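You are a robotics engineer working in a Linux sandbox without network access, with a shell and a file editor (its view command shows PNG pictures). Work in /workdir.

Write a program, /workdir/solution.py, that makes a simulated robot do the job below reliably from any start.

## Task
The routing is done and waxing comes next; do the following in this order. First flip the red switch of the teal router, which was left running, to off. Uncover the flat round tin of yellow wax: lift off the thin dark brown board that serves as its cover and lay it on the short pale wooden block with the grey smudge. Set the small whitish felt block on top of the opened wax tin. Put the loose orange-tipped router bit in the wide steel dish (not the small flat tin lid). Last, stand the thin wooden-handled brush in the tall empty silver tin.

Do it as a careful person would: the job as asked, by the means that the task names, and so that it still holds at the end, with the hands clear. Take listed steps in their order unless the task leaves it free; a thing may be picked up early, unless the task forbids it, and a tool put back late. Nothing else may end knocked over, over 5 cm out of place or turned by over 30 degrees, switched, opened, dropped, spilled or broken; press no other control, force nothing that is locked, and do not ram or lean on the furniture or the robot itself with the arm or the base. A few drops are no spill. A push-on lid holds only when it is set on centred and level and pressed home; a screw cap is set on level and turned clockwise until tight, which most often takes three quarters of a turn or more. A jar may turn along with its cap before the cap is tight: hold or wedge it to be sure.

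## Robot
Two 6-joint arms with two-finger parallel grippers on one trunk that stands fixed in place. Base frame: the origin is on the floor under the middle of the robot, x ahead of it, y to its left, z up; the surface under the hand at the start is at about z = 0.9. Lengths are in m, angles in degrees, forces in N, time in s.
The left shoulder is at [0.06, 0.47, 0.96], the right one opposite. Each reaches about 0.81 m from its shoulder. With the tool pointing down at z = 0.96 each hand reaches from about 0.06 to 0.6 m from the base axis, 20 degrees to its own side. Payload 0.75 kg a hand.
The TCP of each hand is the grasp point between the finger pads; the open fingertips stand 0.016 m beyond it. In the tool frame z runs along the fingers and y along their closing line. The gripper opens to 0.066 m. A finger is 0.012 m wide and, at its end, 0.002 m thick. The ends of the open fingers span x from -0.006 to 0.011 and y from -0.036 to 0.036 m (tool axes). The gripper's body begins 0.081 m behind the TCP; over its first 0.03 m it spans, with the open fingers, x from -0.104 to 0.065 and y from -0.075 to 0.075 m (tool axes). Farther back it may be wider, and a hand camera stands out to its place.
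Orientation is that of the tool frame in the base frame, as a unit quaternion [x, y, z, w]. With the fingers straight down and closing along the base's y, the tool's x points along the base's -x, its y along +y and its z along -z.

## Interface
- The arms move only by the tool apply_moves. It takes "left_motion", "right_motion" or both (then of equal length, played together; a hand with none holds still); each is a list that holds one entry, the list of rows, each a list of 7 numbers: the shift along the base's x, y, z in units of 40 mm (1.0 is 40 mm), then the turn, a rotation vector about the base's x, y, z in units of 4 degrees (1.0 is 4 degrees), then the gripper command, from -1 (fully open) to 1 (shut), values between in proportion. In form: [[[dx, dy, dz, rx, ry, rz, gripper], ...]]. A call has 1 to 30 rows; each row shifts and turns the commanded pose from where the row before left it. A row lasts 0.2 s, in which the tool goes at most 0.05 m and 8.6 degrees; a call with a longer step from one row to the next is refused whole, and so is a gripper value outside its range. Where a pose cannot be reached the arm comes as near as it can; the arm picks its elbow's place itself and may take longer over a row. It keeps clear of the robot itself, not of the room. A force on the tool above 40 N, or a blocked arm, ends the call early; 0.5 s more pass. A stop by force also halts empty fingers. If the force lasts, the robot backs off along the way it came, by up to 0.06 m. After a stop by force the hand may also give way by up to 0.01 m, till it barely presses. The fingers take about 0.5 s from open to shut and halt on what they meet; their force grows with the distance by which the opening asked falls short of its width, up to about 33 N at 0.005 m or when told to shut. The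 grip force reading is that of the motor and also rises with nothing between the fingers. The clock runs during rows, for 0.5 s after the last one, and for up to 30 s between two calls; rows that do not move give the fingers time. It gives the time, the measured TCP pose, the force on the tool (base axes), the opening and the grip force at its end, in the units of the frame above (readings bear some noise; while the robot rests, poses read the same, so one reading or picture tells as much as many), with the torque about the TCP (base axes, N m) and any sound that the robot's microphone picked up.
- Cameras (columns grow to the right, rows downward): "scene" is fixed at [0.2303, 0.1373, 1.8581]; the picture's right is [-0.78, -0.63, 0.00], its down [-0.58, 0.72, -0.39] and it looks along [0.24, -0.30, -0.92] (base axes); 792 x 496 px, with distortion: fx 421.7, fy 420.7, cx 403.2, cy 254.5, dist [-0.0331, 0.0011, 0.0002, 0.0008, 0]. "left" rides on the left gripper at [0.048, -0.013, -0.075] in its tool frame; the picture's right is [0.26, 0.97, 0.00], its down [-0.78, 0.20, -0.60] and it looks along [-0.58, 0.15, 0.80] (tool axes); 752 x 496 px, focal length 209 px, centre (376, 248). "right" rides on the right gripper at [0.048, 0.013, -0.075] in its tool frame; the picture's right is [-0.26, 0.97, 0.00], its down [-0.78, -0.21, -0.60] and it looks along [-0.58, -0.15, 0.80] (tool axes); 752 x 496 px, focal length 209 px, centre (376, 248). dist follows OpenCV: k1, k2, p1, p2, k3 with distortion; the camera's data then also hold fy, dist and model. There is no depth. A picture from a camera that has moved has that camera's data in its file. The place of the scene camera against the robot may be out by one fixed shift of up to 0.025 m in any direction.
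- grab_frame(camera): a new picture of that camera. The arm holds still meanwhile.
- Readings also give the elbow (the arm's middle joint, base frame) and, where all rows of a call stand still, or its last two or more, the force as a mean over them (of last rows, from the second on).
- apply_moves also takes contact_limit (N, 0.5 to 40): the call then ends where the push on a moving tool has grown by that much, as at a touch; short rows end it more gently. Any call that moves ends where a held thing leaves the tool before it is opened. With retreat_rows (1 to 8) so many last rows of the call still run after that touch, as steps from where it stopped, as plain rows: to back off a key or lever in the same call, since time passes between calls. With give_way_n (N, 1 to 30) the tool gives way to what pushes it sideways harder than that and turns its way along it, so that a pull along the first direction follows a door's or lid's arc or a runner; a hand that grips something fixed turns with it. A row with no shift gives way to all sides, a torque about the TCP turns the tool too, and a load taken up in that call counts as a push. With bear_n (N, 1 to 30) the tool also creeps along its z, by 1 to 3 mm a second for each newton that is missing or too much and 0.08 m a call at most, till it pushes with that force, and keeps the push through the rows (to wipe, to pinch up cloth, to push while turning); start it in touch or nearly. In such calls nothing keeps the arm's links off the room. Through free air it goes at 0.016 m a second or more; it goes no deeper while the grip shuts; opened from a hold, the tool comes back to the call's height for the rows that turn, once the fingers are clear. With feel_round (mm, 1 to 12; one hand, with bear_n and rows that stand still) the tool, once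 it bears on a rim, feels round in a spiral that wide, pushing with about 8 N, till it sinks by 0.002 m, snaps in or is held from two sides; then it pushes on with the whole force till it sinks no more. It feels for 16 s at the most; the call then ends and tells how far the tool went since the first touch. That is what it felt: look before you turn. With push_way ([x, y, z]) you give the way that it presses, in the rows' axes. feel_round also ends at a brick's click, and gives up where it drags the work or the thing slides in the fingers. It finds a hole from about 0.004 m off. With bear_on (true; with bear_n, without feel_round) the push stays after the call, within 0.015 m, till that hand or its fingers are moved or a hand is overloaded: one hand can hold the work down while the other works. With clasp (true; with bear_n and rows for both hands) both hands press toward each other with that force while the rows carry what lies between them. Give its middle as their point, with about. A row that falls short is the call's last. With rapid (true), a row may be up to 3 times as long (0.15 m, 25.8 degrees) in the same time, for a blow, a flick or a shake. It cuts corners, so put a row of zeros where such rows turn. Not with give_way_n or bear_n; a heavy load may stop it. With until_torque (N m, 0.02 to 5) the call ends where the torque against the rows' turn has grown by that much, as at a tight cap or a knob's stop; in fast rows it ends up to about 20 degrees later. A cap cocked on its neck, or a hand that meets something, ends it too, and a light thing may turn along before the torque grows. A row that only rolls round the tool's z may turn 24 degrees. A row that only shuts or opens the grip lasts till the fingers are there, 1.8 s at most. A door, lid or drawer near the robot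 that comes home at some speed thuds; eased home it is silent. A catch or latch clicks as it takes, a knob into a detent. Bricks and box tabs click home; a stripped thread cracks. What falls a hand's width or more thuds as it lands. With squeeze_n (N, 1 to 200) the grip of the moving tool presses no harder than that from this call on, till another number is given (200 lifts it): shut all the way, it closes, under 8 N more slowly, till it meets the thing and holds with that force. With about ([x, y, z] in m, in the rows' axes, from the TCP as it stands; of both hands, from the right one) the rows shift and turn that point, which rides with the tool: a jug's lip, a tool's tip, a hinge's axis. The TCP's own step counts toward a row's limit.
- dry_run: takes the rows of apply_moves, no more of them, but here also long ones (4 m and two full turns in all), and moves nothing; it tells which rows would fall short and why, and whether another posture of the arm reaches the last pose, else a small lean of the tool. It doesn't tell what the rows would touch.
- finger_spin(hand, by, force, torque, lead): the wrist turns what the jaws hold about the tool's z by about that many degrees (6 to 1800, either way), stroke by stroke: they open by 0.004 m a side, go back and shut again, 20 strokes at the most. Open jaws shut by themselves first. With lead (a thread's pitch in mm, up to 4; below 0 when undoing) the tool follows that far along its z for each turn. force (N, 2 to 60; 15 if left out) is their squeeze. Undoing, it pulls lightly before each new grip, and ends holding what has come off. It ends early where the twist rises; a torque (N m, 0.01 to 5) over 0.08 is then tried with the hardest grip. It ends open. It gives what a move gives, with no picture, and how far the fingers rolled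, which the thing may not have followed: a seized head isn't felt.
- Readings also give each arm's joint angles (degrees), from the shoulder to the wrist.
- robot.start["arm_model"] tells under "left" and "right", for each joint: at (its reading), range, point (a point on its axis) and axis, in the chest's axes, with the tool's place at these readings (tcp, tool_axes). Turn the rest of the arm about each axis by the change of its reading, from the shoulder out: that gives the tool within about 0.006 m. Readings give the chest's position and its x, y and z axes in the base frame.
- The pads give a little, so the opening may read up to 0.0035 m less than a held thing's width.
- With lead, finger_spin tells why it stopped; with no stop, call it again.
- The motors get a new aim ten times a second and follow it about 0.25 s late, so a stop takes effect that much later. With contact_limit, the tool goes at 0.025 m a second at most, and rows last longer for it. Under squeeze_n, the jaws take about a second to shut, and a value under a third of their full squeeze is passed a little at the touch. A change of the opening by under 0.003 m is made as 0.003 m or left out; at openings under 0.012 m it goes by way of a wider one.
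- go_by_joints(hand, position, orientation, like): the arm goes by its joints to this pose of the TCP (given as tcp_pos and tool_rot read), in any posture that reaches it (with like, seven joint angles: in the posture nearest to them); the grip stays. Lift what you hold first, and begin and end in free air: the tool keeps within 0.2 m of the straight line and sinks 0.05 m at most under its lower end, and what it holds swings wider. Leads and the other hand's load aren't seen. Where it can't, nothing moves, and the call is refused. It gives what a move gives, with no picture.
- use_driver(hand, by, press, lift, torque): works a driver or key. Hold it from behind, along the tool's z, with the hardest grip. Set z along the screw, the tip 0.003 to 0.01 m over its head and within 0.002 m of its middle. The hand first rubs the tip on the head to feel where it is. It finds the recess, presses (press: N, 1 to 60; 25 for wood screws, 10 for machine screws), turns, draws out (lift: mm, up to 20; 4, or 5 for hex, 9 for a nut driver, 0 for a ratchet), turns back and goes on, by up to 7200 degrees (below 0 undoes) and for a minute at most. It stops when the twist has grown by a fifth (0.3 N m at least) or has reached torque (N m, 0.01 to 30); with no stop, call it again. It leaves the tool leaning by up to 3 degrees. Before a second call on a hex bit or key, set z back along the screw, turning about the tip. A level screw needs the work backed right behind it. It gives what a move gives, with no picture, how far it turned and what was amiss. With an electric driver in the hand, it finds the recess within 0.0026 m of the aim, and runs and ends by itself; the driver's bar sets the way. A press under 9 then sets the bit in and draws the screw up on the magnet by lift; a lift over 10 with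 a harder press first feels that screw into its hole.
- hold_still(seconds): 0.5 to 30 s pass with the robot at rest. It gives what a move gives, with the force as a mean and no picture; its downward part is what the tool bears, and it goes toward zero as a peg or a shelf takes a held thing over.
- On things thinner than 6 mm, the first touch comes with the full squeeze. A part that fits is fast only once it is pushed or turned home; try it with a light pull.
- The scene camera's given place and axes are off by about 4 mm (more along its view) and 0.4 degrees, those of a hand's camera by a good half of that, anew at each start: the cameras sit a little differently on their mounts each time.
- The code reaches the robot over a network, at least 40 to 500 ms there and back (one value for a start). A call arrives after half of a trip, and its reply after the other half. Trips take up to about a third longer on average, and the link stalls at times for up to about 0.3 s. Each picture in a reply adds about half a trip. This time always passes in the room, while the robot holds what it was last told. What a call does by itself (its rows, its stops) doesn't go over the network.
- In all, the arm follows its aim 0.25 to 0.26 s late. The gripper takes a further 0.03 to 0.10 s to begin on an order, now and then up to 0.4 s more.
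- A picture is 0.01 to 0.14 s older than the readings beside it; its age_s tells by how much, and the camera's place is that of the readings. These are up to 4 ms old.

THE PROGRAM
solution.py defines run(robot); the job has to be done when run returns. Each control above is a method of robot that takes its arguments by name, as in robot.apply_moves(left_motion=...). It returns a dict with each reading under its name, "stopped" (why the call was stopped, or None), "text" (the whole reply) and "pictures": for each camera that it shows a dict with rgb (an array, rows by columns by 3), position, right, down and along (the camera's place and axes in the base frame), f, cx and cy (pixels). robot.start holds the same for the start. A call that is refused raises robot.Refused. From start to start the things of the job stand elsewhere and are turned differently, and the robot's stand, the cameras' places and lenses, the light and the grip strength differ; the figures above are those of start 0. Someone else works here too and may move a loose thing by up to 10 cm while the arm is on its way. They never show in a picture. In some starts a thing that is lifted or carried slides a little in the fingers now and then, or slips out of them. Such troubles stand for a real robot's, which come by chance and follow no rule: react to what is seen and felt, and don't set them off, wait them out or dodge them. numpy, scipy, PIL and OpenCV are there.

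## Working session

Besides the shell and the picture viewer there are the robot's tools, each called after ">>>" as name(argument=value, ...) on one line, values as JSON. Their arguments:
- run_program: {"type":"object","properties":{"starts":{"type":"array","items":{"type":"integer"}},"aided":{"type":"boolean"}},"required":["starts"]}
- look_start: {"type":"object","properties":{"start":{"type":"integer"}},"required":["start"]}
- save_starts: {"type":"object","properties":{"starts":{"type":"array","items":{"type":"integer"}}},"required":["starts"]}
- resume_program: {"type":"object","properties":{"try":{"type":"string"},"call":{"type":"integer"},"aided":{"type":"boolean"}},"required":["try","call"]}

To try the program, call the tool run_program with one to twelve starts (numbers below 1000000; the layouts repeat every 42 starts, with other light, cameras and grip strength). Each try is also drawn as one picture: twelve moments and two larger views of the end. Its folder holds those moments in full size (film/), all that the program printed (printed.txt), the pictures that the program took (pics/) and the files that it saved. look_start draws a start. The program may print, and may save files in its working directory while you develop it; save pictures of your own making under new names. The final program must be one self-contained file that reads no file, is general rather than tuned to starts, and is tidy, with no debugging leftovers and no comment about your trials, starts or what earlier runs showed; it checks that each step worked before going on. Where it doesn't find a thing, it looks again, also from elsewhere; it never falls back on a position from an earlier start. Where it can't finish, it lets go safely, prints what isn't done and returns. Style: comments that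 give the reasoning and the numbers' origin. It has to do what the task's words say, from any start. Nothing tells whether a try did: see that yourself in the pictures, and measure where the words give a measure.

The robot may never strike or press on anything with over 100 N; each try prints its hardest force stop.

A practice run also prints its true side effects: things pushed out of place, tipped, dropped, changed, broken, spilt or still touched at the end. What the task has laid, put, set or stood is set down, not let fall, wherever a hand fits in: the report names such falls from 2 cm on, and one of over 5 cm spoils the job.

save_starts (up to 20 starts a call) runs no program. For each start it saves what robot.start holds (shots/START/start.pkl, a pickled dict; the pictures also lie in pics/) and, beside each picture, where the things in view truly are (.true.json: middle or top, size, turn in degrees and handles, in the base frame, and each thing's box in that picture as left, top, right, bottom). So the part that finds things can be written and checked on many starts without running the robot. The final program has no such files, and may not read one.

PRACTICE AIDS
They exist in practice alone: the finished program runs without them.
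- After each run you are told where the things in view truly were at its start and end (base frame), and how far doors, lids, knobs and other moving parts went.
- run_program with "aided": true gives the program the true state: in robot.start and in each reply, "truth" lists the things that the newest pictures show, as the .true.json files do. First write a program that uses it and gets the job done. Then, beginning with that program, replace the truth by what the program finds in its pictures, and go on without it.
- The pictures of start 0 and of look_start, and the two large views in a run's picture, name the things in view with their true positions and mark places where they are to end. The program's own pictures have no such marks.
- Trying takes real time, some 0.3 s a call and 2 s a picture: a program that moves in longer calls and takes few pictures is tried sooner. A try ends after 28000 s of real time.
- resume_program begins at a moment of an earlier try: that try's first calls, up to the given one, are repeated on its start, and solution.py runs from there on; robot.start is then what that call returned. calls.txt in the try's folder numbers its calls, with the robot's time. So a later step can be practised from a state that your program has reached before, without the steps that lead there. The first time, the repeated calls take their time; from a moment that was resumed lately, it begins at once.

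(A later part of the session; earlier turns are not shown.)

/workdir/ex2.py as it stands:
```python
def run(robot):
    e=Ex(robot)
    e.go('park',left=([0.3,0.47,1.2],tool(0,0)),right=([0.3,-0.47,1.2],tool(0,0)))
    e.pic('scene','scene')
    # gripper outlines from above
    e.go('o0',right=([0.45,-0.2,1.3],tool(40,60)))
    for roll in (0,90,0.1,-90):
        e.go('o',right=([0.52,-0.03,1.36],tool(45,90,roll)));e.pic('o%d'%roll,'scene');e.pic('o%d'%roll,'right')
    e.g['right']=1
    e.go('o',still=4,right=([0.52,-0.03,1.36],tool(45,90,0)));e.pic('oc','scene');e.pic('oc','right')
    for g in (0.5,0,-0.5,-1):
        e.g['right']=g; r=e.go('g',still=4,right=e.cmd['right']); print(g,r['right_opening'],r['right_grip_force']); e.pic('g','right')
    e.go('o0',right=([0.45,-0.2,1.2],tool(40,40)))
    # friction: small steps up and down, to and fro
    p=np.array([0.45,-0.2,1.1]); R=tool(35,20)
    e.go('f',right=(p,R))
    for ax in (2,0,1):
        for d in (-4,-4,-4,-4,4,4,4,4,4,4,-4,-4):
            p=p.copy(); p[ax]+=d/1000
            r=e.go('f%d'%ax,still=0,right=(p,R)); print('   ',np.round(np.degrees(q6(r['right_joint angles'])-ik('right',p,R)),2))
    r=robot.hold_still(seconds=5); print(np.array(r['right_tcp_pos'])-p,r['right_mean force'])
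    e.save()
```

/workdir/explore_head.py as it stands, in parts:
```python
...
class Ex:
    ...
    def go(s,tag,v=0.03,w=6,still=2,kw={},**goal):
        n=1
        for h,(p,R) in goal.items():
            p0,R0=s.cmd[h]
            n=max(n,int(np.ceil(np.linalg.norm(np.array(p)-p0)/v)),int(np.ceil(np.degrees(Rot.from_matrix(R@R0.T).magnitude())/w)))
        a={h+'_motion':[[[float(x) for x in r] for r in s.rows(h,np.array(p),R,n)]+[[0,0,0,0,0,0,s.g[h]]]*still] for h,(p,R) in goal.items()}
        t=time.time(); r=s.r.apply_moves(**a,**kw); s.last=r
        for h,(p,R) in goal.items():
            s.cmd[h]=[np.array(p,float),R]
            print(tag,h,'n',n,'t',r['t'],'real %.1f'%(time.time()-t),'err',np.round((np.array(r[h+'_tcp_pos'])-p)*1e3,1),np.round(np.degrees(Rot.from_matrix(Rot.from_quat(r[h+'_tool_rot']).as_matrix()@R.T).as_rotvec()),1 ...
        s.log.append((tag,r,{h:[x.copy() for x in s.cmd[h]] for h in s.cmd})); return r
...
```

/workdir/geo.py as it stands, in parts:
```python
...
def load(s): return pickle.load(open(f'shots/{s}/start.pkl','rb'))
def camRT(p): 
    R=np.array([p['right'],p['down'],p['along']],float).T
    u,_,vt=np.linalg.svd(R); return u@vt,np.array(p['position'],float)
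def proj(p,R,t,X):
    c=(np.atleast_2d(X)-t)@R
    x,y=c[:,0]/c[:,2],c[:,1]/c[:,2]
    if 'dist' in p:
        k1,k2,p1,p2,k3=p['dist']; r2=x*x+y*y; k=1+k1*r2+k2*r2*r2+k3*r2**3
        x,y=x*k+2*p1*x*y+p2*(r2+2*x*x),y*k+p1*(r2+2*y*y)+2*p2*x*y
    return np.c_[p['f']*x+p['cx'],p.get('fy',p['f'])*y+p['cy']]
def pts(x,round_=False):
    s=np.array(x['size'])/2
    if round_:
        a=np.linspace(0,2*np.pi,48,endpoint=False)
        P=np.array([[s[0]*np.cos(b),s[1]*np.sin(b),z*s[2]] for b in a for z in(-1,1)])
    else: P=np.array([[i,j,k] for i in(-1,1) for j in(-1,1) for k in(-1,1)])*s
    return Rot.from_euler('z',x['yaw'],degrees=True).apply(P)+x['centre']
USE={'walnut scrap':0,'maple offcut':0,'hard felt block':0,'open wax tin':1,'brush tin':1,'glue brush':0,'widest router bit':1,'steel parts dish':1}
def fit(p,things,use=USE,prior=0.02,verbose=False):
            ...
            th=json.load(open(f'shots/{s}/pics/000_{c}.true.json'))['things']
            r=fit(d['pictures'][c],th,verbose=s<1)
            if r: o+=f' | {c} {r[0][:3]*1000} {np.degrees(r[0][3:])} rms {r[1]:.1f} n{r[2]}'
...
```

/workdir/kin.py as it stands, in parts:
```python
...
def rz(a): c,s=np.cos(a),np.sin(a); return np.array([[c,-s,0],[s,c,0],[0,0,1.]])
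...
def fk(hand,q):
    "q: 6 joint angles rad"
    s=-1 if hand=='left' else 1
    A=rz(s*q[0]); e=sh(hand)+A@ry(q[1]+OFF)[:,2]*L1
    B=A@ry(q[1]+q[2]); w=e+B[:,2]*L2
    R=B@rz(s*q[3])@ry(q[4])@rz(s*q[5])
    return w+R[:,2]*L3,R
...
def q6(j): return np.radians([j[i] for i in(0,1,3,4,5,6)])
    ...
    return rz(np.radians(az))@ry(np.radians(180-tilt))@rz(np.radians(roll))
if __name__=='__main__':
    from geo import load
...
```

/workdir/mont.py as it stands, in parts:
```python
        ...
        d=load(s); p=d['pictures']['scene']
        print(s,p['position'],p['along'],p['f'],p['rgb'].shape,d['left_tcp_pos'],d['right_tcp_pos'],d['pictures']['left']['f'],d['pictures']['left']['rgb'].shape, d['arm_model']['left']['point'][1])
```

```bash
cd /workdir; grep -E '^(-?[01]|0.5|-0.5) ' runs/005_start13/printed.txt;  grep -A1 -E '^f[0-9]? ' runs/005_start13/printed.txt | sed -e 's/right n 1 t.*err//' -e 's/ q \[.*//' | paste - - | cut -c1-140 | head -40; grep -B1 -m1 '^park right n 1[0-9] t [0-9][0-9]\.' runs/005_start13/printed.txt | cut -c1-100
cat > outl.py <<'E'
import pickle,cv2,numpy as np
from geo import *
log=pickle.load(open('runs/005_start13/log.pkl','rb'))
ims=[]
for tag,r,c in log:
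    if c is not None or tag=='start': last=r
    if tag in('o0','o90','o-90','oc') and c is None and 'scene' in r.get('pictures',{}):
        p=r['pictures']['scene']; R,t=camRT(p); t=t+[-0.0061,-0.0208,-0.0038]; R=Rot.from_rotvec(np.radians([.6,.8,.3])).as_matrix()@R
        P=np.array(last['right_tcp_pos']); Q=Rot.from_quat(last['right_tool_rot']).as_matrix()
        ax=1 if tag in('o0','oc') else 0
        a,b=np.meshgrid(np.arange(-0.13,0.13,0.0005),np.arange(0.03,-0.26,-0.0005))
        X=P+a[...,None]*Q[:,ax]+b[...,None]*Q[:,2]
        uv=proj(p,R,t,X.reshape(-1,3)).reshape(*a.shape,2).astype(np.float32)
        im=cv2.remap(p['rgb'][:,:,::-1].copy(),uv[...,0],uv[...,1],cv2.INTER_CUBIC)
        im=(255*(im/255.)**0.6).astype(np.uint8)
        for k in range(-12,13,2): cv2.line(im,(260+k*20,0),(260+k*20,579),(0,200,0) if k else (0,0,255),1) if k%4==0 else 0
        for k in range(0,26,4): cv2.line(im,(0,60+k*20),(519,60+k*20),(0,200,0),1)
        cv2.putText(im,tag+' cam '+str(np.round((t-P)@Q,2)),(5,20),0,0.6,(255,0,0),2); ims.append(im)
cv2.imwrite('v/o.png',np.vstack([np.hstack([ims[0],ims[4]]),np.hstack([ims[1],ims[3]])]))
E
python3 outl.py
```

```text
0.5 0.0161 0.1
0 0.033 0.0
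-0.5 0.0489 0.0
-1 0.066 0.1
f right n 4 t 47.1 real 2.5 err [-1.  -1.2  2.6] [ 0.7 -0.6  0.3] F [1.8, 1.5, 5.9]	f2  [-1.8 -1.7  1.2] [ 0.4 -0.3  0.3] F [2.9, 1.0, 7.7]
    [-0.14 -0.83  0.96  0.38 -0.63 -0.54]	f2  [-0.5 -0.8  0.8] [ 0.5 -0.4  0.3] F [3.0, 0.0, 6.8]
    [-0.14 -0.53  0.75  0.37 -0.72 -0.54]	f2  [-0.5 -0.6  0.4] [ 0.5 -0.3  0.3] F [3.0, 1.7, 7.5]
    [-0.14 -0.44  0.66  0.37 -0.62 -0.43]	f2  [-0.1 -0.5 -0.2] [ 0.5 -0.3  0.3] F [3.3, 1.6, 8.9]
    [-0.14 -0.37  0.69  0.37 -0.73 -0.43]	f2  [-1.3 -0.7 -5. ] [0.1 0.1 0.2] F [-11.9, -8.6, -8.3]
    [-0.14 -0.44  1.56  0.37 -1.12 -0.43]	f2  [-1.9 -1.2 -6.7] [0.1 0.2 0.3] F [-13.0, -10.0, -9.2]
    [-0.14 -0.53  1.95  0.37 -1.22 -0.44]	f2  [-2.2 -1.3 -7.5] [0.1 0.3 0.3] F [-12.6, -8.7, -9.6]
    [-0.14 -0.63  2.16  0.38 -1.33 -0.44]	f2  [-2.7 -1.  -6.4] [0.2 0.3 0.3] F [-12.8, -10.7, -10.3]
    [-0.04 -0.64  2.08  0.38 -1.24 -0.44]	f2  [-2.8 -1.1 -5.5] [0.2 0.1 0.3] F [-15.0, -10.3, -11.2]
    [-0.04 -0.77  2.13  0.38 -1.26 -0.44]	f2  [-3.1 -1.2 -4.8] [0.2 0.1 0.4] F [-15.2, -11.0, -10.8]
    [-0.04 -0.81  2.1   0.38 -1.29 -0.44]	f2  [-1.8 -0.1 -1.1] [ 0.3 -0.1  0.3] F [3.5, 3.2, 7.8]
    [-0.04 -0.57  1.03  0.38 -0.66 -0.44]	f2  [-1.6  0.1 -1.7] [ 0.3 -0.1  0.3] F [4.9, 3.1, 7.3]
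    [-0.04 -0.44  0.98  0.38 -0.64 -0.44]	f0  [ 0.8  0.1 -7.4] [0.  0.4 0.3] F [9.5, 6.0, 7.7]
    [-0.17  0.25  0.94  0.39 -0.69 -0.57]	f0  [  2.1   0.1 -14.9] [-0.5  1.2  0.3] F [15.9, 10.5, 8.8]
    [-0.3   0.94  1.32  0.5  -0.85 -0.6 ]	f0  [  2.7   1.3 -16.7] [-0.6  1.4  0.2] F [17.6, 11.0, 8.2]
    [-0.23  1.31  1.21  0.42 -0.93 -0.44]	f0  [  2.4   1.6 -16.3] [-0.7  1.3  0.3] F [17.4, 10.4, 8.7]
    [-0.17  1.28  1.12  0.34 -0.91 -0.49]	f0  [ -1.7   1.5 -16.2] [-0.7  1.2  0.3] F [-2.0, -2.1, -6.7]
    [ 0.17  0.51  2.01  0.22 -1.13 -0.14]	f0  [ -2.8   1.  -10. ] [-0.3  0.6  0.2] F [-10.0, -6.0, -10.0]
    [ 0.2  -0.16  2.02  0.1  -1.25 -0.1 ]	f0  [-3.4  0.  -4. ] [0.  0.1 0.2] F [-14.9, -9.1, -11.5]
    [ 0.13 -0.65  1.74  0.19 -0.99 -0.17]	f0  [-4.2 -0.2 -3.7] [0.  0.1 0.4] F [-15.1, -9.4, -10.7]
    [ 0.26 -0.84  1.88  0.18 -1.04 -0.14]	f0  [-3.7  0.1 -3.2] [ 0.2 -0.   0.4] F [-15.2, -8.8, -10.7]
    [ 0.17 -0.74  1.75  0.16 -0.9  -0.22]	f0  [-3.2  0.2 -3.8] [ 0.1 -0.   0.2] F [-16.4, -9.9, -11.1]
    [ 0.19 -0.66  1.73  0.16 -1.08 -0.2 ]	f0  [ 0.9  0.2 -3.8] [0.1 0.1 0.2] F [2.1, 0.2, 0.7]
    [-0.13  0.06  0.65  0.26 -0.7  -0.52]	f0  [ 1.9  0.8 -9.7] [-0.2  0.8  0.3] F [12.6, 7.7, 9.3]
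    [-0.24  0.76  0.68  0.38 -0.54 -0.54]	f1  [  0.4   4.6 -14.5] [-0.5  1.2  0.3] F [15.2, 11.9, 9.4]
    [ 0.32  1.23  0.83  0.21 -0.67 -0.07]	f1  [  1.2   4.4 -16.2] [-0.7  1.3  0.3] F [17.7, 13.1, 8.6]
    [ 0.3   1.4   0.8   0.15 -0.71  0.01]	f1  [  1.9   4.1 -15.4] [-0.7  1.3  0.3] F [17.2, 12.4, 8.7]
    [ 0.27  1.57  0.58  0.18 -0.55 -0.1 ]	f1  [  0.9   3.4 -15.5] [-0.7  1.3  0.3] F [17.3, 12.4, 7.7]
    [ 0.26  1.32  0.87  0.11 -0.6  -0.11]	f1  [  1.   -0.7 -15.4] [-0.7  1.3  0.3] F [2.2, 0.0, -2.9]
    [-0.33  0.87  1.48  0.38 -0.75 -0.6 ]	f1  [ -0.7  -1.5 -15. ] [-0.6  1.3  0.2] F [-4.3, -4.8, -8.5]
    [-0.3   0.4   2.1   0.45 -0.91 -0.59]	f1  [-1.2 -1.5 -9.9] [-0.2  0.7  0.2] F [-9.4, -7.8, -10.4]
    [-0.28 -0.07  1.93  0.41 -1.07 -0.57]	f1  [-2.1 -1.8 -6.8] [0.  0.4 0.3] F [-12.3, -9.8, -10.2]
    [-0.24 -0.54  1.98  0.48 -1.14 -0.54]	f1  [-1.8 -1.8 -3.2] [0.3 0.  0.3] F [-14.1, -10.9, -10.8]
    [-0.21 -0.63  1.55  0.44 -0.92 -0.51]	f1  [-1.3 -2.6 -3.8] [0.3 0.  0.3] F [-14.0, -11.4, -10.7]
    [-0.36 -0.72  1.73  0.4  -1.11 -0.57]	f1  [-1.3  1.4 -4.1] [ 0.2 -0.   0.3] F [4.4, 4.8, 7.9]
    [ 0.09 -0.23  1.05  0.24 -0.92 -0.21]	f1  [-0.4  2.6 -6.3] [-0.1  0.3  0.3] F [7.7, 6.1, 7.2]
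    [ 0.26  0.26  0.78  0.18 -0.74 -0.14]	
[-0.0005  0.0019 -0.0076] [6.14, 5.35, 6.09]
park right n 11 t 93.1 real 5.9 err [ 4.1 -1.1 -8.3] [0.3 1.  0.5] F [3.5, 1.9, -3.8] q [-0.5, -15.8
```

View /workdir/v/o.png

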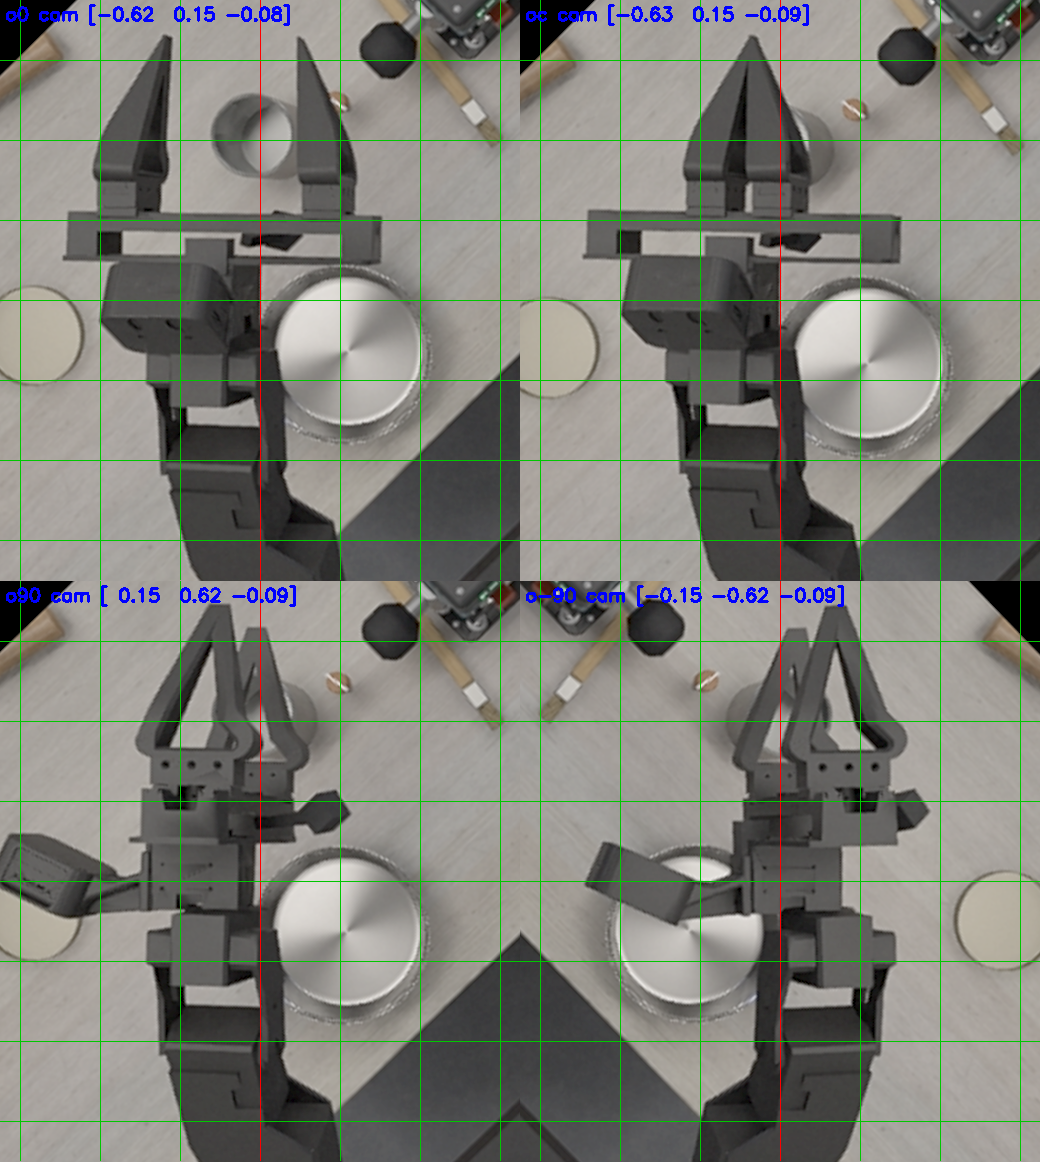

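```bash
cd /workdir; cat > rect.py <<'E'
import sys,cv2,numpy as np
from geo import *
def rect(s,z=0.92,res=0.002):
    p=load(s)['pictures']['scene']; R,t=camRT(p)
    x,y=np.meshgrid(np.arange(0.9,0.2,-res),np.arange(0.52,-0.52,-res),indexing='ij')
    uv=proj(p,R,t,np.c_[x.ravel(),y.ravel(),np.full(x.size,z)]).reshape(*x.shape,2).astype(np.float32)
    im=cv2.remap(p['rgb'].astype(np.float32),uv[...,0],uv[...,1],cv2.INTER_LINEAR)
    L=im.mean(2); m=np.median(im[L>np.percentile(L,40)],0)
    return im/m,m
ims=[]
for s in eval(sys.argv[1]):
    im,m=rect(s); lg=np.log(im+0.02); l=lg.mean(2,keepdims=True); lg=l+(lg-l)*2.5
    o=np.clip(np.exp(lg)*160,0,255).astype(np.uint8)[:,:,::-1].copy(); cv2.putText(o,str(s),(5,20),0,0.6,(0,255,0),2); ims.append(o)
cv2.imwrite('v/r.png',np.vstack([np.hstack(ims[i:i+3]) for i in range(0,len(ims),3)]))
E
python3 rect.py '[4,7,10,13,17,18,21,22,25,26,34,38]'
```

```text
(no output)
```

View /workdir/v/r.png

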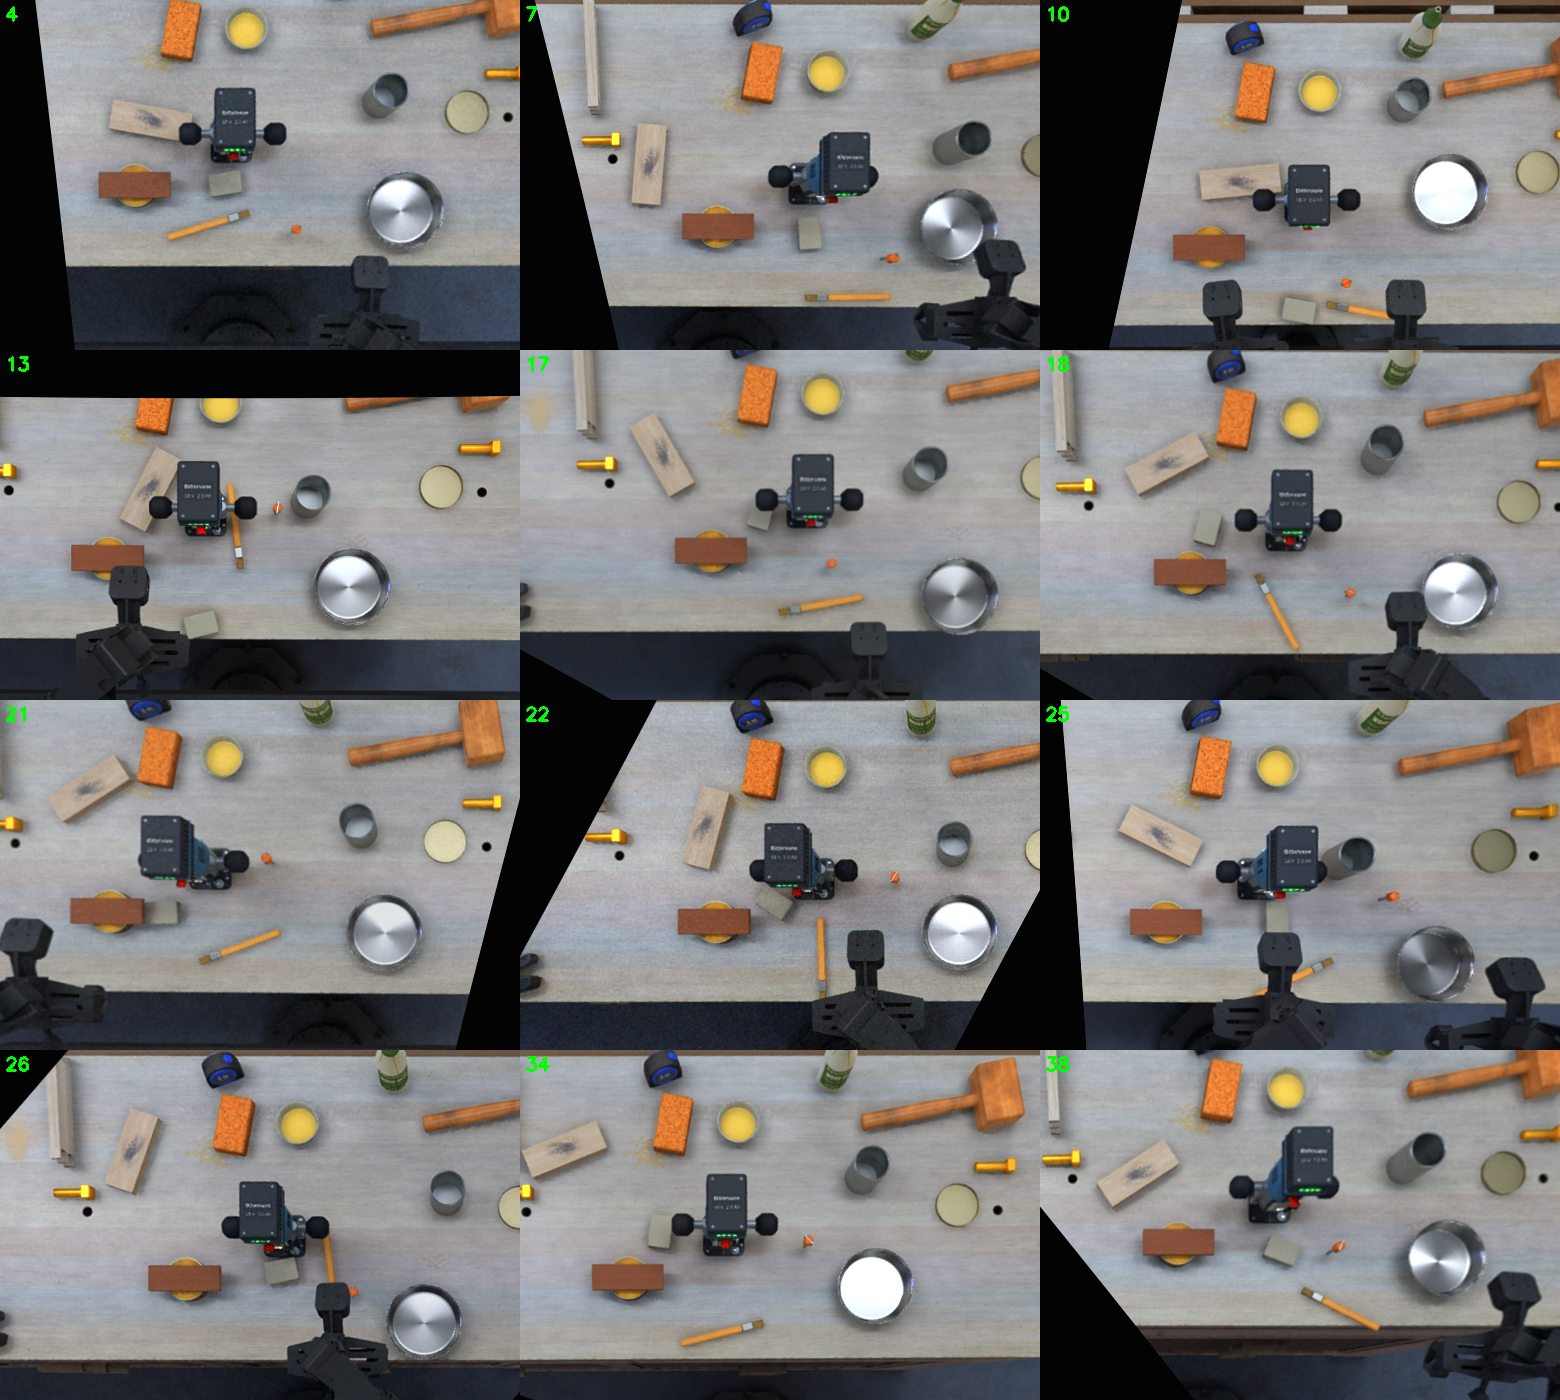

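```bash
cd /workdir; cat > cal.py <<'E'
import pickle,cv2,numpy as np,sys
from geo import *
from kin import *
def box_edges(size,eye,step=0.006):
    h=np.array(size)/2; P=[];T=[]
    for a in range(3):
        b,c=(a+1)%3,(a+2)%3
        for sb in(-1,1):
            for sc in(-1,1):
                if sb*eye[b]>h[b] or sc*eye[c]>h[c]:
                    n=max(1,int(size[a]/step)-1); p=np.zeros((n,3)); p[:,a]=(np.arange(n)-(n-1)/2)*step; p[:,b]=sb*h[b]; p[:,c]=sc*h[c]
                    P.append(p); T.append(np.tile(np.eye(3)[a],(n,1)))
    return np.vstack(P),np.vstack(T)
def cyl_edges(r,h,eye,step=0.006,foot=True):
    a=np.linspace(0,2*np.pi,int(2*np.pi*r/step)+6,endpoint=False); u=np.c_[np.cos(a),np.sin(a),0*a]; t=np.c_[-np.sin(a),np.cos(a),0*a]
    P=[u*r+[0,0,h/2]];T=[t]; vis=u@eye>r
    if foot:
        P.append(u[vis]*r-[0,0,h/2]);T.append(t[vis]); d=np.hypot(*eye[:2])
        if d>r:
            for s in(-1,1):
                b=np.arctan2(eye[1],eye[0])+s*np.arccos(r/d); z=np.arange(-h/2+step/2,h/2,step)
                P.append(np.c_[0*z+r*np.cos(b),0*z+r*np.sin(b),z]);T.append(np.tile([0,0,1.],(len(z),1)))
    return np.vstack(P),np.vstack(T)
def hit(eye,X,x):
    R=rz(np.radians(x['yaw'])); o=(eye-x['centre'])@R; d=(X-eye)@R; h=np.array(x['size'])/2
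    with np.errstate(all='ignore'):
        a,b=(-h-o)/d,(h-o)/d
    t0,t1=np.minimum(a,b).max(1),np.maximum(a,b).min(1)
    return (t0<t1)&(t0<0.97)&(t1>0)
def model(things,eye):
    P=[];T=[];N=[]
    for x in things:
        n=x['name']
        if 'size' not in x: continue
        R=rz(np.radians(x['yaw'])); e=(eye-x['centre'])@R
        if n in('walnut scrap','maple offcut','hard felt block'): p,t=box_edges(x['size'],e)
        elif n=='brush tin': p,t=cyl_edges(0.034,0.085,e)
        elif n=='open wax tin': p,t=cyl_edges(0.042,0.03,e)
        elif n=='steel parts dish': p,t=cyl_edges(0.074,0.042,e,foot=False)
        elif n=='widest router bit': p,t=cyl_edges(0.009,0.025,e-[0,0,0.0175],0.003); p=p+[0,0,0.0175]
        elif n=='glue brush': p,t=box_edges([0.17,0.014,0.007],e)
        else: continue
        p=p@R.T+x['centre']; t=t@R.T; ok=np.ones(len(p),bool)
        for y in things:
            if y is not x and 'size' in y: ok&=~hit(eye,p,y)
        P.append(p[ok]);T.append(t[ok]);N+=[n]*ok.sum()
    return np.vstack(P),np.vstack(T),np.array(N)
def feat(p):
    f=cv2.GaussianBlur(p['rgb'].astype(np.float32),(0,0),0.7); L=f.mean(2); m=np.median(f[L>np.percentile(L,60)],0); f=f/m
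    return np.dstack([f.mean(2),2.5*(f[...,0]-f[...,1]),2.5*(f[...,1]-f[...,2])]).astype(np.float32)
def edgefit(p,things,R,t,ws=(10,6,4,3,2,2),out=None):
    F=feat(p); R0,t0=R,t; v=np.zeros(6); H,W=F.shape[:2]
    dark=cv2.dilate(cv2.morphologyEx((F[...,0]<0.3).astype(np.uint8),cv2.MORPH_OPEN,np.ones((7,7))),np.ones((9,9)))
    for w in ws:
        R=Rot.from_rotvec(v[3:]).as_matrix()@R0; t=t0+v[:3]
        P,T,N=model(things,t); ok=(P-t)@R[:,2]>0.03; P,T,N=P[ok],T[ok],N[ok]
        uv=proj(p,R,t,P); d=proj(p,R,t,P+T*1e-4)-uv; d/=np.linalg.norm(d,axis=1)[:,None]; n=np.c_[-d[:,1],d[:,0]]
        ok=(uv[:,0]>3)&(uv[:,0]<W-4)&(uv[:,1]>3)&(uv[:,1]<H-4); ok[ok]=dark[uv[ok,1].astype(int),uv[ok,0].astype(int)]==0
        P,uv,d,n,N=P[ok],uv[ok],d[ok],n[ok],N[ok]
        s=np.arange(-w-1,w+1.1,0.5); pr=0
        for k in(-1.5,0,1.5):
            q=(uv[:,None]+n[:,None]*s[None,:,None]+d[:,None]*k-0.5*OFFS).astype(np.float32); pr=pr+cv2.remap(F,q[...,0],q[...,1],cv2.INTER_LINEAR)/3
        g=np.linalg.norm(pr[:,4:]-pr[:,:-4],axis=2); s=s[2:-2]
        i=np.argmax(np.sqrt(g)*np.exp(-0.5*(s/w)**2),1); ar=np.arange(len(i))
        for _ in range(3):
            i=np.clip(i,1,len(s)-2); i=i+np.argmax(np.c_[g[ar,i-1],g[ar,i],g[ar,i+1]],1)-1
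        ok=(i>0)&(i<len(s)-1)&(g[ar,i]>0.04); i=np.clip(i,1,len(s)-2); a,b,c=g[ar,i-1],g[ar,i],g[ar,i+1]
        off=s[i]+0.25*np.clip((a-c)/(a-2*b+c-1e-9),-2,2); m=(uv*n).sum(1)+off
        def res(v): return np.r_[((proj(p,Rot.from_rotvec(v[3:]).as_matrix()@R0,t0+v[:3],P[ok])*n[ok]).sum(1)-m[ok]),v[:3]/0.02]
        o=least_squares(res,v,loss='cauchy',f_scale=max(0.7,w/4),x_scale=[1e-3]*3+[5e-3]*3); v=o.x
    R=Rot.from_rotvec(v[3:]).as_matrix()@R0; t=t0+v[:3]; C=np.linalg.inv(o.jac.T@o.jac)*4
    inl=np.abs(o.fun[:-3])<1
    if out is not None:
        im=p['rgb'][:,:,::-1].copy()
        for q in proj(p,R,t,P): cv2.circle(im,(int(q[0]),int(q[1])),0,(0,255,0),1)
        out.append(im)
    return R,t,inl.sum()/len(P),len(P),C
OFFS=1
def boxfit(p,things):
    R0,t0=camRT(p); T=[x for x in things if x['name'] in USE and 'box' in x]; H,W=p['rgb'].shape[:2]
    def res(v):
        R=Rot.from_rotvec(v[3:]).as_matrix()@R0; t=t0+v[:3]; r=[]
        for x in T:
            P=pts(x,USE[x['name']]); b=np.array(x['box'],float)
            if ((P-t0)@R0[:,2]).min()<0.03: continue
            uv=proj(p,R,t,P); e=np.r_[uv.min(0),uv.max(0)]-b; e*=np.array([b[0]>1,b[1]>1,b[2]<W-2,b[3]<H-2])
            sg=e*[1,1,-1,-1]; r.append(np.where(sg<0,np.sign(e)*np.sqrt(np.log1p(e*e)),e))
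        return np.r_[np.concatenate(r),v[:3]/0.006,v[3:]/0.06]
    v=least_squares(res,np.zeros(6),loss='soft_l1').x
    return Rot.from_rotvec(v[3:]).as_matrix()@R0,t0+v[:3]
if __name__=='__main__':
    np.set_printoptions(precision=1,suppress=True,linewidth=200)
    log=pickle.load(open(sys.argv[1]+'/log.pkl','rb')); D=[]; ims=[]
    allt={x['name']:x for x in log[0][1]['truth']}
    for tag,r,c in log:
        if 'left_tcp_pos' in r: last=r
        if tag in('cal','scene'):
            h,p=list(r['pictures'].items())[0]
            R,t=boxfit(p,r['truth']); R,t,fr,n,C=edgefit(p,list(allt.values()),R,t,out=ims); R0,t0=camRT(p)
            if h=='scene': print('scene',(t-t0)*1e3,np.degrees(Rot.from_matrix(R@R0.T).as_rotvec()),fr,n); continue
            q=q6(last[h+'_joint angles']); P=np.array(last[h+'_tcp_pos']); Q=Rot.from_quat(last[h+'_tool_rot']).as_matrix(); E=R@R0.T
            dP=t+E@(P-t0)-P; rv=Rot.from_matrix(E).as_rotvec()
            print(len(ims)-1,h,np.degrees(q),'dTCP',dP*1e3,'rot',np.degrees(rv),'tool',np.degrees(rv@Q),'%.2f'%fr,n,'sd',np.sqrt(np.diag(C))[:3]*1e3)
            D.append(dict(h=h,q=q,R0=R0,t0=t0,R=R,t=t,C=C,fr=fr,P=P,Q=Q,F=last[h+'_contact_force']))
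    pickle.dump(D,open(sys.argv[1]+'/cal.pkl','wb'))
    for i,im in enumerate(ims): cv2.imwrite(f'v/c{i}.png',im)
E
python3 cal.py runs/005_start13
```

```text
Traceback (most recent call last):
  File "/workdir/cal.py", line 99, in <module>
    R,t=boxfit(p,r['truth']); R,t,fr,n,C=edgefit(p,list(allt.values()),R,t,out=ims); R0,t0=camRT(p)
        ~~~~~~^^^^^^^^^^^^^^
  File "/workdir/cal.py", line 89, in boxfit
    v=least_squares(res,np.zeros(6),loss='soft_l1').x
      ~~~~~~~~~~~~~^^^^^^^^^^^^^^^^^^^^^^^^^^^^^^^^
  File "/workdir/cal.py", line 88, in res
    return np.r_[np.concatenate(r),v[:3]/0.006,v[3:]/0.06]
                 ~~~~~~~~~~~~~~^^^
ValueError: need at least one array to concatenate
```

```bash
cd /workdir; sed -i 's/R=Rot.from_rotvec(v\[3:\]).as_matrix()@R0; t=t0+v\[:3\]; r=\[\]$/R=Rot.from_rotvec(v[3:]).as_matrix()@R0; t=t0+v[:3]; r=[np.zeros(1)]/' cal.py; python3 - <<'E'
import pickle
log=pickle.load(open('/workdir/runs/005_start13/log.pkl','rb'))
for tag,r,c in log:
    if tag=='cal': print(r['truth'][:3]); break
E
python3 cal.py runs/005_start13 2>&1 | tail -50
```

```text
[{'name': 'router switch', 'centre': [0.504, 0.1, 1.04], 'moves': 'turns', 'axis': [0.0, 1.0, 0.0], 'pivot': [0.514, 0.1, 1.035], 'now': 24.0, 'shut_open': [-24.0, 24.0]}, {'name': 'walnut scrap', 'centre': [0.46, 0.29, 0.936], 'size': [0.14, 0.05, 0.012], 'yaw': -90.0, 'tilt': 0, 'foot_top_z': [0.93, 0.942]}, {'name': 'maple offcut', 'centre': [0.599, 0.209, 0.91], 'size': [0.16, 0.058, 0.02], 'yaw': -27.0, 'tilt': 0, 'foot_top_z': [0.9, 0.92]}]
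scene [172.1  14.4   5.7] [-1.3  9.7  0.1] 0.45759368836291914 507
1 left [ 33.4   8.6  62.4 -12.4  97.2 113.4] dTCP [3.9 1.4 4.2] rot [-0.8 -0.6 -0.9] tool [0.8 0.9 0.6] 0.86 190 sd [6.4 9.2 4.6]
2 left [ 33.7   7.2  89.5 -13.   73.2 119. ] dTCP [ 0.2 -1.5  1.9] rot [-0.6 -1.2 -1.5] tool [1.4 0.8 1.2] 0.87 188 sd [2.1 2.2 2. ]
3 left [27.4 31.5 28.7 -2.2 94.9 38. ] dTCP [3.2 9.  5.3] rot [-2.6 -1.  -0.4] tool [ 2.7 -0.4 -0.5] 0.87 117 sd [ 5.7 12.6  3.6]
4 left [ 20.    2.3  71.7   8.3  94.6 -12.1] dTCP [-0.5 -1.6 -0.4] rot [ 0.4 -1.9 -0.4] tool [-1.2 -1.4  0.8] 0.86 309 sd [1.7 1.  1.3]
5 left [ 20.   -0.6  98.4   9.1  71.3 -16.1] dTCP [-1.1 -0.6  0.3] rot [ 0.6 -1.9 -0.8] tool [-1.3 -1.1  1.2] 0.80 194 sd [1.  1.6 1.5]
6 left [24.7 15.6 54.5 -0.9 85.7 46.5] dTCP [0.5 0.4 1. ] rot [-0.1 -1.6 -0.6] tool [ 0.9 -1.3  0.7] 0.96 125 sd [4.2 8.6 2. ]
7 left [ 13.5   5.8  68.   11.6  94.1 -63.6] dTCP [ 0.3 -1.   0.4] rot [ 0.6 -1.7 -0.4] tool [-1.6  0.2  0.9] 0.82 330 sd [1.9 1.2 2. ]
8 left [ 13.5   2.9  94.8  12.2  71.1 -68.6] dTCP [-0.2  0.2 -0. ] rot [ 0.6 -1.7 -0.7] tool [-1.5  0.2  1.2] 0.81 272 sd [1.2 0.4 1.3]
9 left [ 15.   29.9  33.6  22.7  94.3 -46.9] dTCP [-1.4  1.2  0.6] rot [-0.1 -1.9 -0.3] tool [-1.4 -0.9  1.1] 0.71 133 sd [7.4 3.4 3.9]
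10 left [ 33.6  -6.8  83.4 -13.1  87.3  17.2] dTCP [-1.1 -3.8  1.6] rot [ 0.7 -1.9 -1. ] tool [-0.8 -1.8  1.1] 0.93 225 sd [2.5 2.3 2.6]
11 left [ 33.5  -9.  107.9 -14.5  65.   22.5] dTCP [-1.5 -3.2  0.6] rot [ 0.4 -1.9 -1.3] tool [-0.5 -1.9  1.3] 0.88 162 sd [1.1 1.9 1.6]
12 left [ 18.6  25.8  37.5  10.2  96.7 -77.9] dTCP [ 1.1 -1.8  1.3] rot [ 0.4 -1.7 -0.5] tool [-1.4  0.4  1. ] 0.77 243 sd [2.6 1.3 1.6]
13 left [ 26.6  22.3  42.8  -0.9 115.2  94.9] dTCP [9.7 9.5 4.6] rot [-3.1  1.1 -0.3] tool [0.2 3.3 0.3] 0.85 149 sd [ 7.4 10.6  3.7]
14 left [26.6 15.4 76.9 -1.  88.4 95.2] dTCP [ 0.1 -2.1 -0.5] rot [ 0.3 -1.5 -1. ] tool [ 1.4 -0.8  1. ] 0.83 155 sd [1.5 2.2 1.6]
15 left [21.4 25.9 37.6 11.7 96.1 -5.8] dTCP [-0.8 -1.3 -0.9] rot [ 0.1 -2.1 -0.4] tool [-0.9 -1.7  1. ] 0.90 137 sd [3.6 1.8 2.4]
16 left [ 15.4   4.4  68.9   9.4  97.2 -64.6] dTCP [ 0.4 -1.7  0.7] rot [ 0.6 -1.7 -0.4] tool [-1.6  0.3  0.8] 0.76 323 sd [3.5 1.4 2.7]
17 left [ 15.4   1.5  95.3   9.5  74.4 -68.6] dTCP [0.2 0.2 0.4] rot [ 0.5 -1.5 -0.7] tool [-1.4  0.3  1.1] 0.83 286 sd [1.2 0.4 1.7]
18 left [ 21.6  33.8  23.1   3.7 101.5 -81.2] dTCP [ 5.8 -1.3  2.7] rot [ 0.2 -0.6 -0.9] tool [-0.4  0.   1.1] 0.69 232 sd [3.9 1.9 1.6]
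19 right [ 33.7   9.9  59.5   1.7 100.1 -68.9] dTCP [ 2.8 15.2 29.6] rot [-3.7  2.3  0.3] tool [-3.1  3.  -0.5] 0.32 383 sd [6.7 2.7 2.8]
20 right [ 33.8   7.3  87.9   1.7  75.3 -69.8] dTCP [-5.   2.4 12.5] rot [-1.3  1.5  1. ] tool [-1.8  0.8 -0.9] 0.42 343 sd [2.2 0.9 1.3]
21 right [ 40.1  28.1  37.7  -3.9  82.4 -34.8] dTCP [-10.6  -1.4  -2.3] rot [ 1.1 -0.5  0.8] tool [-0.1 -1.4 -0.3] 0.67 194 sd [3.8 3.8 2.1]
22 right [ 40.2  24.3  69.7  -4.7  55.3 -32.3] dTCP [ 0.4 -1.5  0.3] rot [ 1.   1.9 -0.7] tool [-1.6 -0.1  1.6] 0.88 106 sd [2.3 1.8 1.5]
23 right [52.8 33.  28.8 -9.3 87.2 65.9] dTCP [ 4.6 -2.7 -0.1] rot [-0.6  2.6  1.8] tool [ 0.7  2.9 -1. ] 0.79 201 sd [4.2 2.3 1.9]
24 right [ 38.3  11.3  59.1   0.7 101.8   7.1] dTCP [14.6 15.4 25.4] rot [-4.5  4.2 -1.3] tool [1.8 5.9 1.2] 0.39 220 sd [6.5 5.7 3.8]
25 right [38.1  7.1 88.5  0.8 77.1  6.5] dTCP [-0.3  3.4  5.1] rot [0.4 2.8 0.9] tool [-1.9  2.2 -0.6] 0.71 183 sd [1.6 1.6 1.4]
26 right [35.4 18.4 53.1  9.4 78.3  0.4] dTCP [-6.9  5.6  2.7] rot [ 0.2 -0.1  0.2] tool [-0.2 -0.2 -0.2] 0.48 295 sd [5.1 2.6 3.5]
27 right [35.2 17.2 80.4 11.5 53.5 -4.6] dTCP [ 3.3 -2.8  3.6] rot [1.6 1.6 1. ] tool [-2.4  0.4  0.2] 0.86 258 sd [0.9 0.5 1.1]
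28 right [43.7 33.3 28.9  6.  84.8 46.5] dTCP [ 2.1 -6.   2.4] rot [0.7 1.5 2.9] tool [-1.4  2.6 -1.5] 0.86 230 sd [3.2 1.7 1.5]
29 right [ 39.6   4.9  67.6   3.3  97.8 -31.6] dTCP [30.6 -1.3 26.1] rot [-0.6  7.8  2. ] tool [-7.5  2.9 -0.9] 0.29 376 sd [6.3 2.7 3.8]
30 right [ 39.5   1.3  95.    3.1  74.3 -33.4] dTCP [-8.9 11.7  8.1] rot [-2.6  0.4 -1.9] tool [0.7 2.7 1.7] 0.41 342 sd [1.6 0.9 1.5]
31 right [ 44.8  31.5  30.6  -3.2  88.4 -84.4] dTCP [-27.8  -6.1   6.6] rot [ 0.9 -6.5 -3. ] tool [5.6 4.3 0.9] 0.31 341 sd [6.5 2.1 2.4]
32 right [ 50.8  34.5  26.2  -8.9  87.7 101.1] dTCP [ 0.2 -3.3  0.3] rot [-1.   2.3  2.3] tool [ 2.3  1.8 -1.6] 0.80 165 sd [7.3 4.3 1.9]
33 right [ 27.7   8.1  66.   15.8  91.7 -95.9] dTCP [27.9  4.5 15.5] rot [-0.5  8.2  0.7] tool [-6.7 -4.2  2.2] 0.40 377 sd [3.4 2.2 2. ]
34 right [  27.6    5.5   92.4   17.    69.1 -102.8] dTCP [ 6.5  2.3 18.7] rot [-2.1  4.3 -1. ] tool [-4.4 -0.4  2.3] 0.45 289 sd [1.9 0.7 1.3]
35 right [ 42.5  24.5  43.5   0.9  79.7 -42.2] dTCP [-12.3  -0.5  -2.1] rot [ 1.2 -0.9  0.5] tool [ 0.6 -1.4 -0.3] 0.57 210 sd [4.3 2.5 2.5]
36 right [ 42.4  22.1  73.4   0.9  53.6 -42.4] dTCP [ 0.4 -2.8  1.6] rot [1.2 2.  0.9] tool [-2.2 -1.1  0.4] 0.91 250 sd [1.6 0.5 1.4]
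37 right [ 42.8  33.1  29.2   9.6  85.4 -48.1] dTCP [-6.4 -3.1  6.2] rot [0.7 0.5 2.7] tool [-1.6 -1.4 -1.8] 0.85 262 sd [6.2 1.4 2.7]
```

```bash
cd /workdir; python3 - <<'E'
s=open('cal.py').read()
s=s.replace("if __name__=='__main__':",'''def coarse(p,things,pivot):
    F=feat(p); R0,t0=camRT(p); H,W=F.shape[:2]
    P,T,N=model(things,t0); ok=(P-t0)@R0[:,2]>0.05; P,T=P[ok],T[ok]
    uv=proj(p,R0,t0,P); d=proj(p,R0,t0,P+T*1e-4)-uv; d/=np.linalg.norm(d,axis=1)[:,None]; n=np.c_[-d[:,1],d[:,0]]
    ok=(uv[:,0]>3)&(uv[:,0]<W-4)&(uv[:,1]>3)&(uv[:,1]<H-4); P,n=P[ok],n[ok].astype(np.float32)
    G=cv2.GaussianBlur(F,(0,0),1.2); gx=cv2.Sobel(G,-1,1,0)/8; gy=cv2.Sobel(G,-1,0,1)/8
    if 'dist' in p:
        g=np.arange(-0.03,0.031,0.003); C=[(R0,t0+[a,b,0]) for a in g for b in g]
    else:
        g=np.radians(np.arange(-7,7.1,1.0)); E=Rot.from_rotvec([[a,b,c] for a in g for b in g for c in g if a*a+b*b+c*c<0.02]).as_matrix(); C=[(e@R0,pivot+e@(t0-pivot)) for e in E]
    uv=np.array([proj(p,R,t,P) for R,t in C],np.float32)-0.5
    X=cv2.remap(gx,uv[...,0],uv[...,1],1); Y=cv2.remap(gy,uv[...,0],uv[...,1],1)
    a=np.linalg.norm(X*n[:,:1]+Y*n[:,1:],axis=2); b=np.linalg.norm(X*n[:,1:]-Y*n[:,:1],axis=2)
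    sc=(np.maximum(a-b,0)/(a+0.02)).mean(1); return C[np.argmax(sc)]
if __name__=='__main__':''')
s=s.replace("R,t=boxfit(p,r['truth']); R,t,fr,n,C=edgefit(p,list(allt.values()),R,t,out=ims)","R,t=coarse(p,list(allt.values()),np.array(last.get(h+'_tcp_pos',0))); R,t,fr,n,C=edgefit(p,list(allt.values()),R,t,ws=(5,4,3,2,2),out=ims)")
s=s.replace("print(len(ims)-1,h,","0 and print(len(ims)-1,h,")
open('cal.py','w').write(s)
E
cat > cal2.py <<'E'
import pickle,sys,numpy as np
from kin import *
from scipy.optimize import least_squares
np.set_printoptions(precision=1,suppress=True,linewidth=200)
D=pickle.load(open(sys.argv[1]+'/cal.pkl','rb'))
for h in('left','right'):
    S=[d for d in D if d['h']==h and d['fr']>0.65]; print(h,len(S),'of',sum(d['h']==h for d in D))
    def pred(d,v,mode):
        P,Q=fk(h,d['q']); c=(d['t0']-P)@Q+v[6:9]*0.002; Rc=Q.T@d['R0']@Rot.from_rotvec(v[9:12]*0.003).as_matrix()
        if mode=='joint': P2,Q2=fk(h,d['q']+np.radians(v[:6])*2)
        elif mode=='tool': Q2=Q@Rot.from_rotvec(v[:3]*0.04).as_matrix(); P2=P+Q@v[3:6]*0.004
        elif mode=='base': Q2=Rot.from_rotvec(v[:3]*0.04).as_matrix()@Q; P2=P+v[3:6]*0.004
        elif mode=='jrot': _,Q2=fk(h,d['q']+np.radians(v[:6])*2); P2=P
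        P2=P2+v[12:15]*0.003
        return Q2@Rc,P2+Q2@c
    for mode in('joint','tool','base','jrot'):
        def res(v,raw=False):
            r=[]
            for d in S:
                R,t=pred(d,v,mode); e=np.r_[t-d['t'],Rot.from_matrix(R@d['R'].T).as_rotvec()]
                C=d['C']+np.diag([0.0007**2]*3+[0.002**2]*3)
                r.append(np.r_[(e[:3]+np.cross(e[3:],d['P']-t))*1e3,np.degrees(e[3:])] if raw else np.linalg.solve(np.linalg.cholesky(C),e))
            return np.array(r) if raw else np.r_[np.concatenate(r),v]
        o=least_squares(res,np.zeros(15),loss='soft_l1'); print(' ',mode,'cost %.1f'%o.cost,o.x[:6]*2,o.x[6:9]*2,o.x[12:]*3,'med resid',np.median(np.abs(res(o.x,True)),0).round(2))
E
python3 cal.py runs/005_start13; python3 cal2.py runs/005_start13
```

```text
scene [ -1.5 -20.3  -1.3] [0.6 1.  0.4] 0.8151093439363817 503
left 18 of 18
  joint cost 15.0 [ 0.3 -0.3  0.4 -0.8 -1.5 -0.7] [ 0.8 -0.2  0.7] [-3.  -0.6  0.2] med resid [0.7 1.2 0.7 0.2 0.2 0.1]
  tool cost 104.1 [-0.6 -0.2  0.7  0.7 -0.6  0.3] [ 0.3 -0.3  0.2] [ 4.4 -2.   2.8] med resid [3.  1.6 1.1 0.6 1.1 0.2]
  base cost 38.6 [ 0.3 -1.5 -0.6  0.1 -0.6  0.4] [ 1.1 -0.1  0.6] [ 0.1 -0.6  0.5] med resid [0.6 1.2 0.9 0.3 0.2 0.2]
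  jrot cost 18.7 [ 0.4  0.   0.  -0.9 -1.6 -0.6] [ 1.1 -0.2  0.6] [ 0.1 -1.4  1. ] med resid [0.5 1.1 1.  0.3 0.2 0.1]
right 19 of 19
  joint cost 15.8 [-1.1 -0.  -0.5  3.5  1.5 -2.6] [-2.5  0.8 -0.6] [ 2.9 -3.2 -1.3] med resid [0.7 0.3 0.3 0.1 0.1 0.1]
  tool cost 278.4 [-1.3 -1.4 -1.3 -0.3 -0.6 -3. ] [-0.1 -0.3 -0.9] [-4.4 -0.4 -4.5] med resid [4.  0.9 1.2 0.2 1.4 0.8]
  base cost 157.1 [ 1.9  2.6 -0.1 -0.4 -1.3 -0.3] [-3.2 -0.9 -2.4] [-0.5 -1.4 -0.3] med resid [0.8 1.3 1.4 0.2 0.2 0.4]
  jrot cost 46.0 [-2.1 -0.5 -0.5  3.8  2.1 -3.6] [-3.1  0.  -1.5] [-1.5 -3.3  0.2] med resid [1.  1.4 1.4 0.2 0.2 0.1]
```

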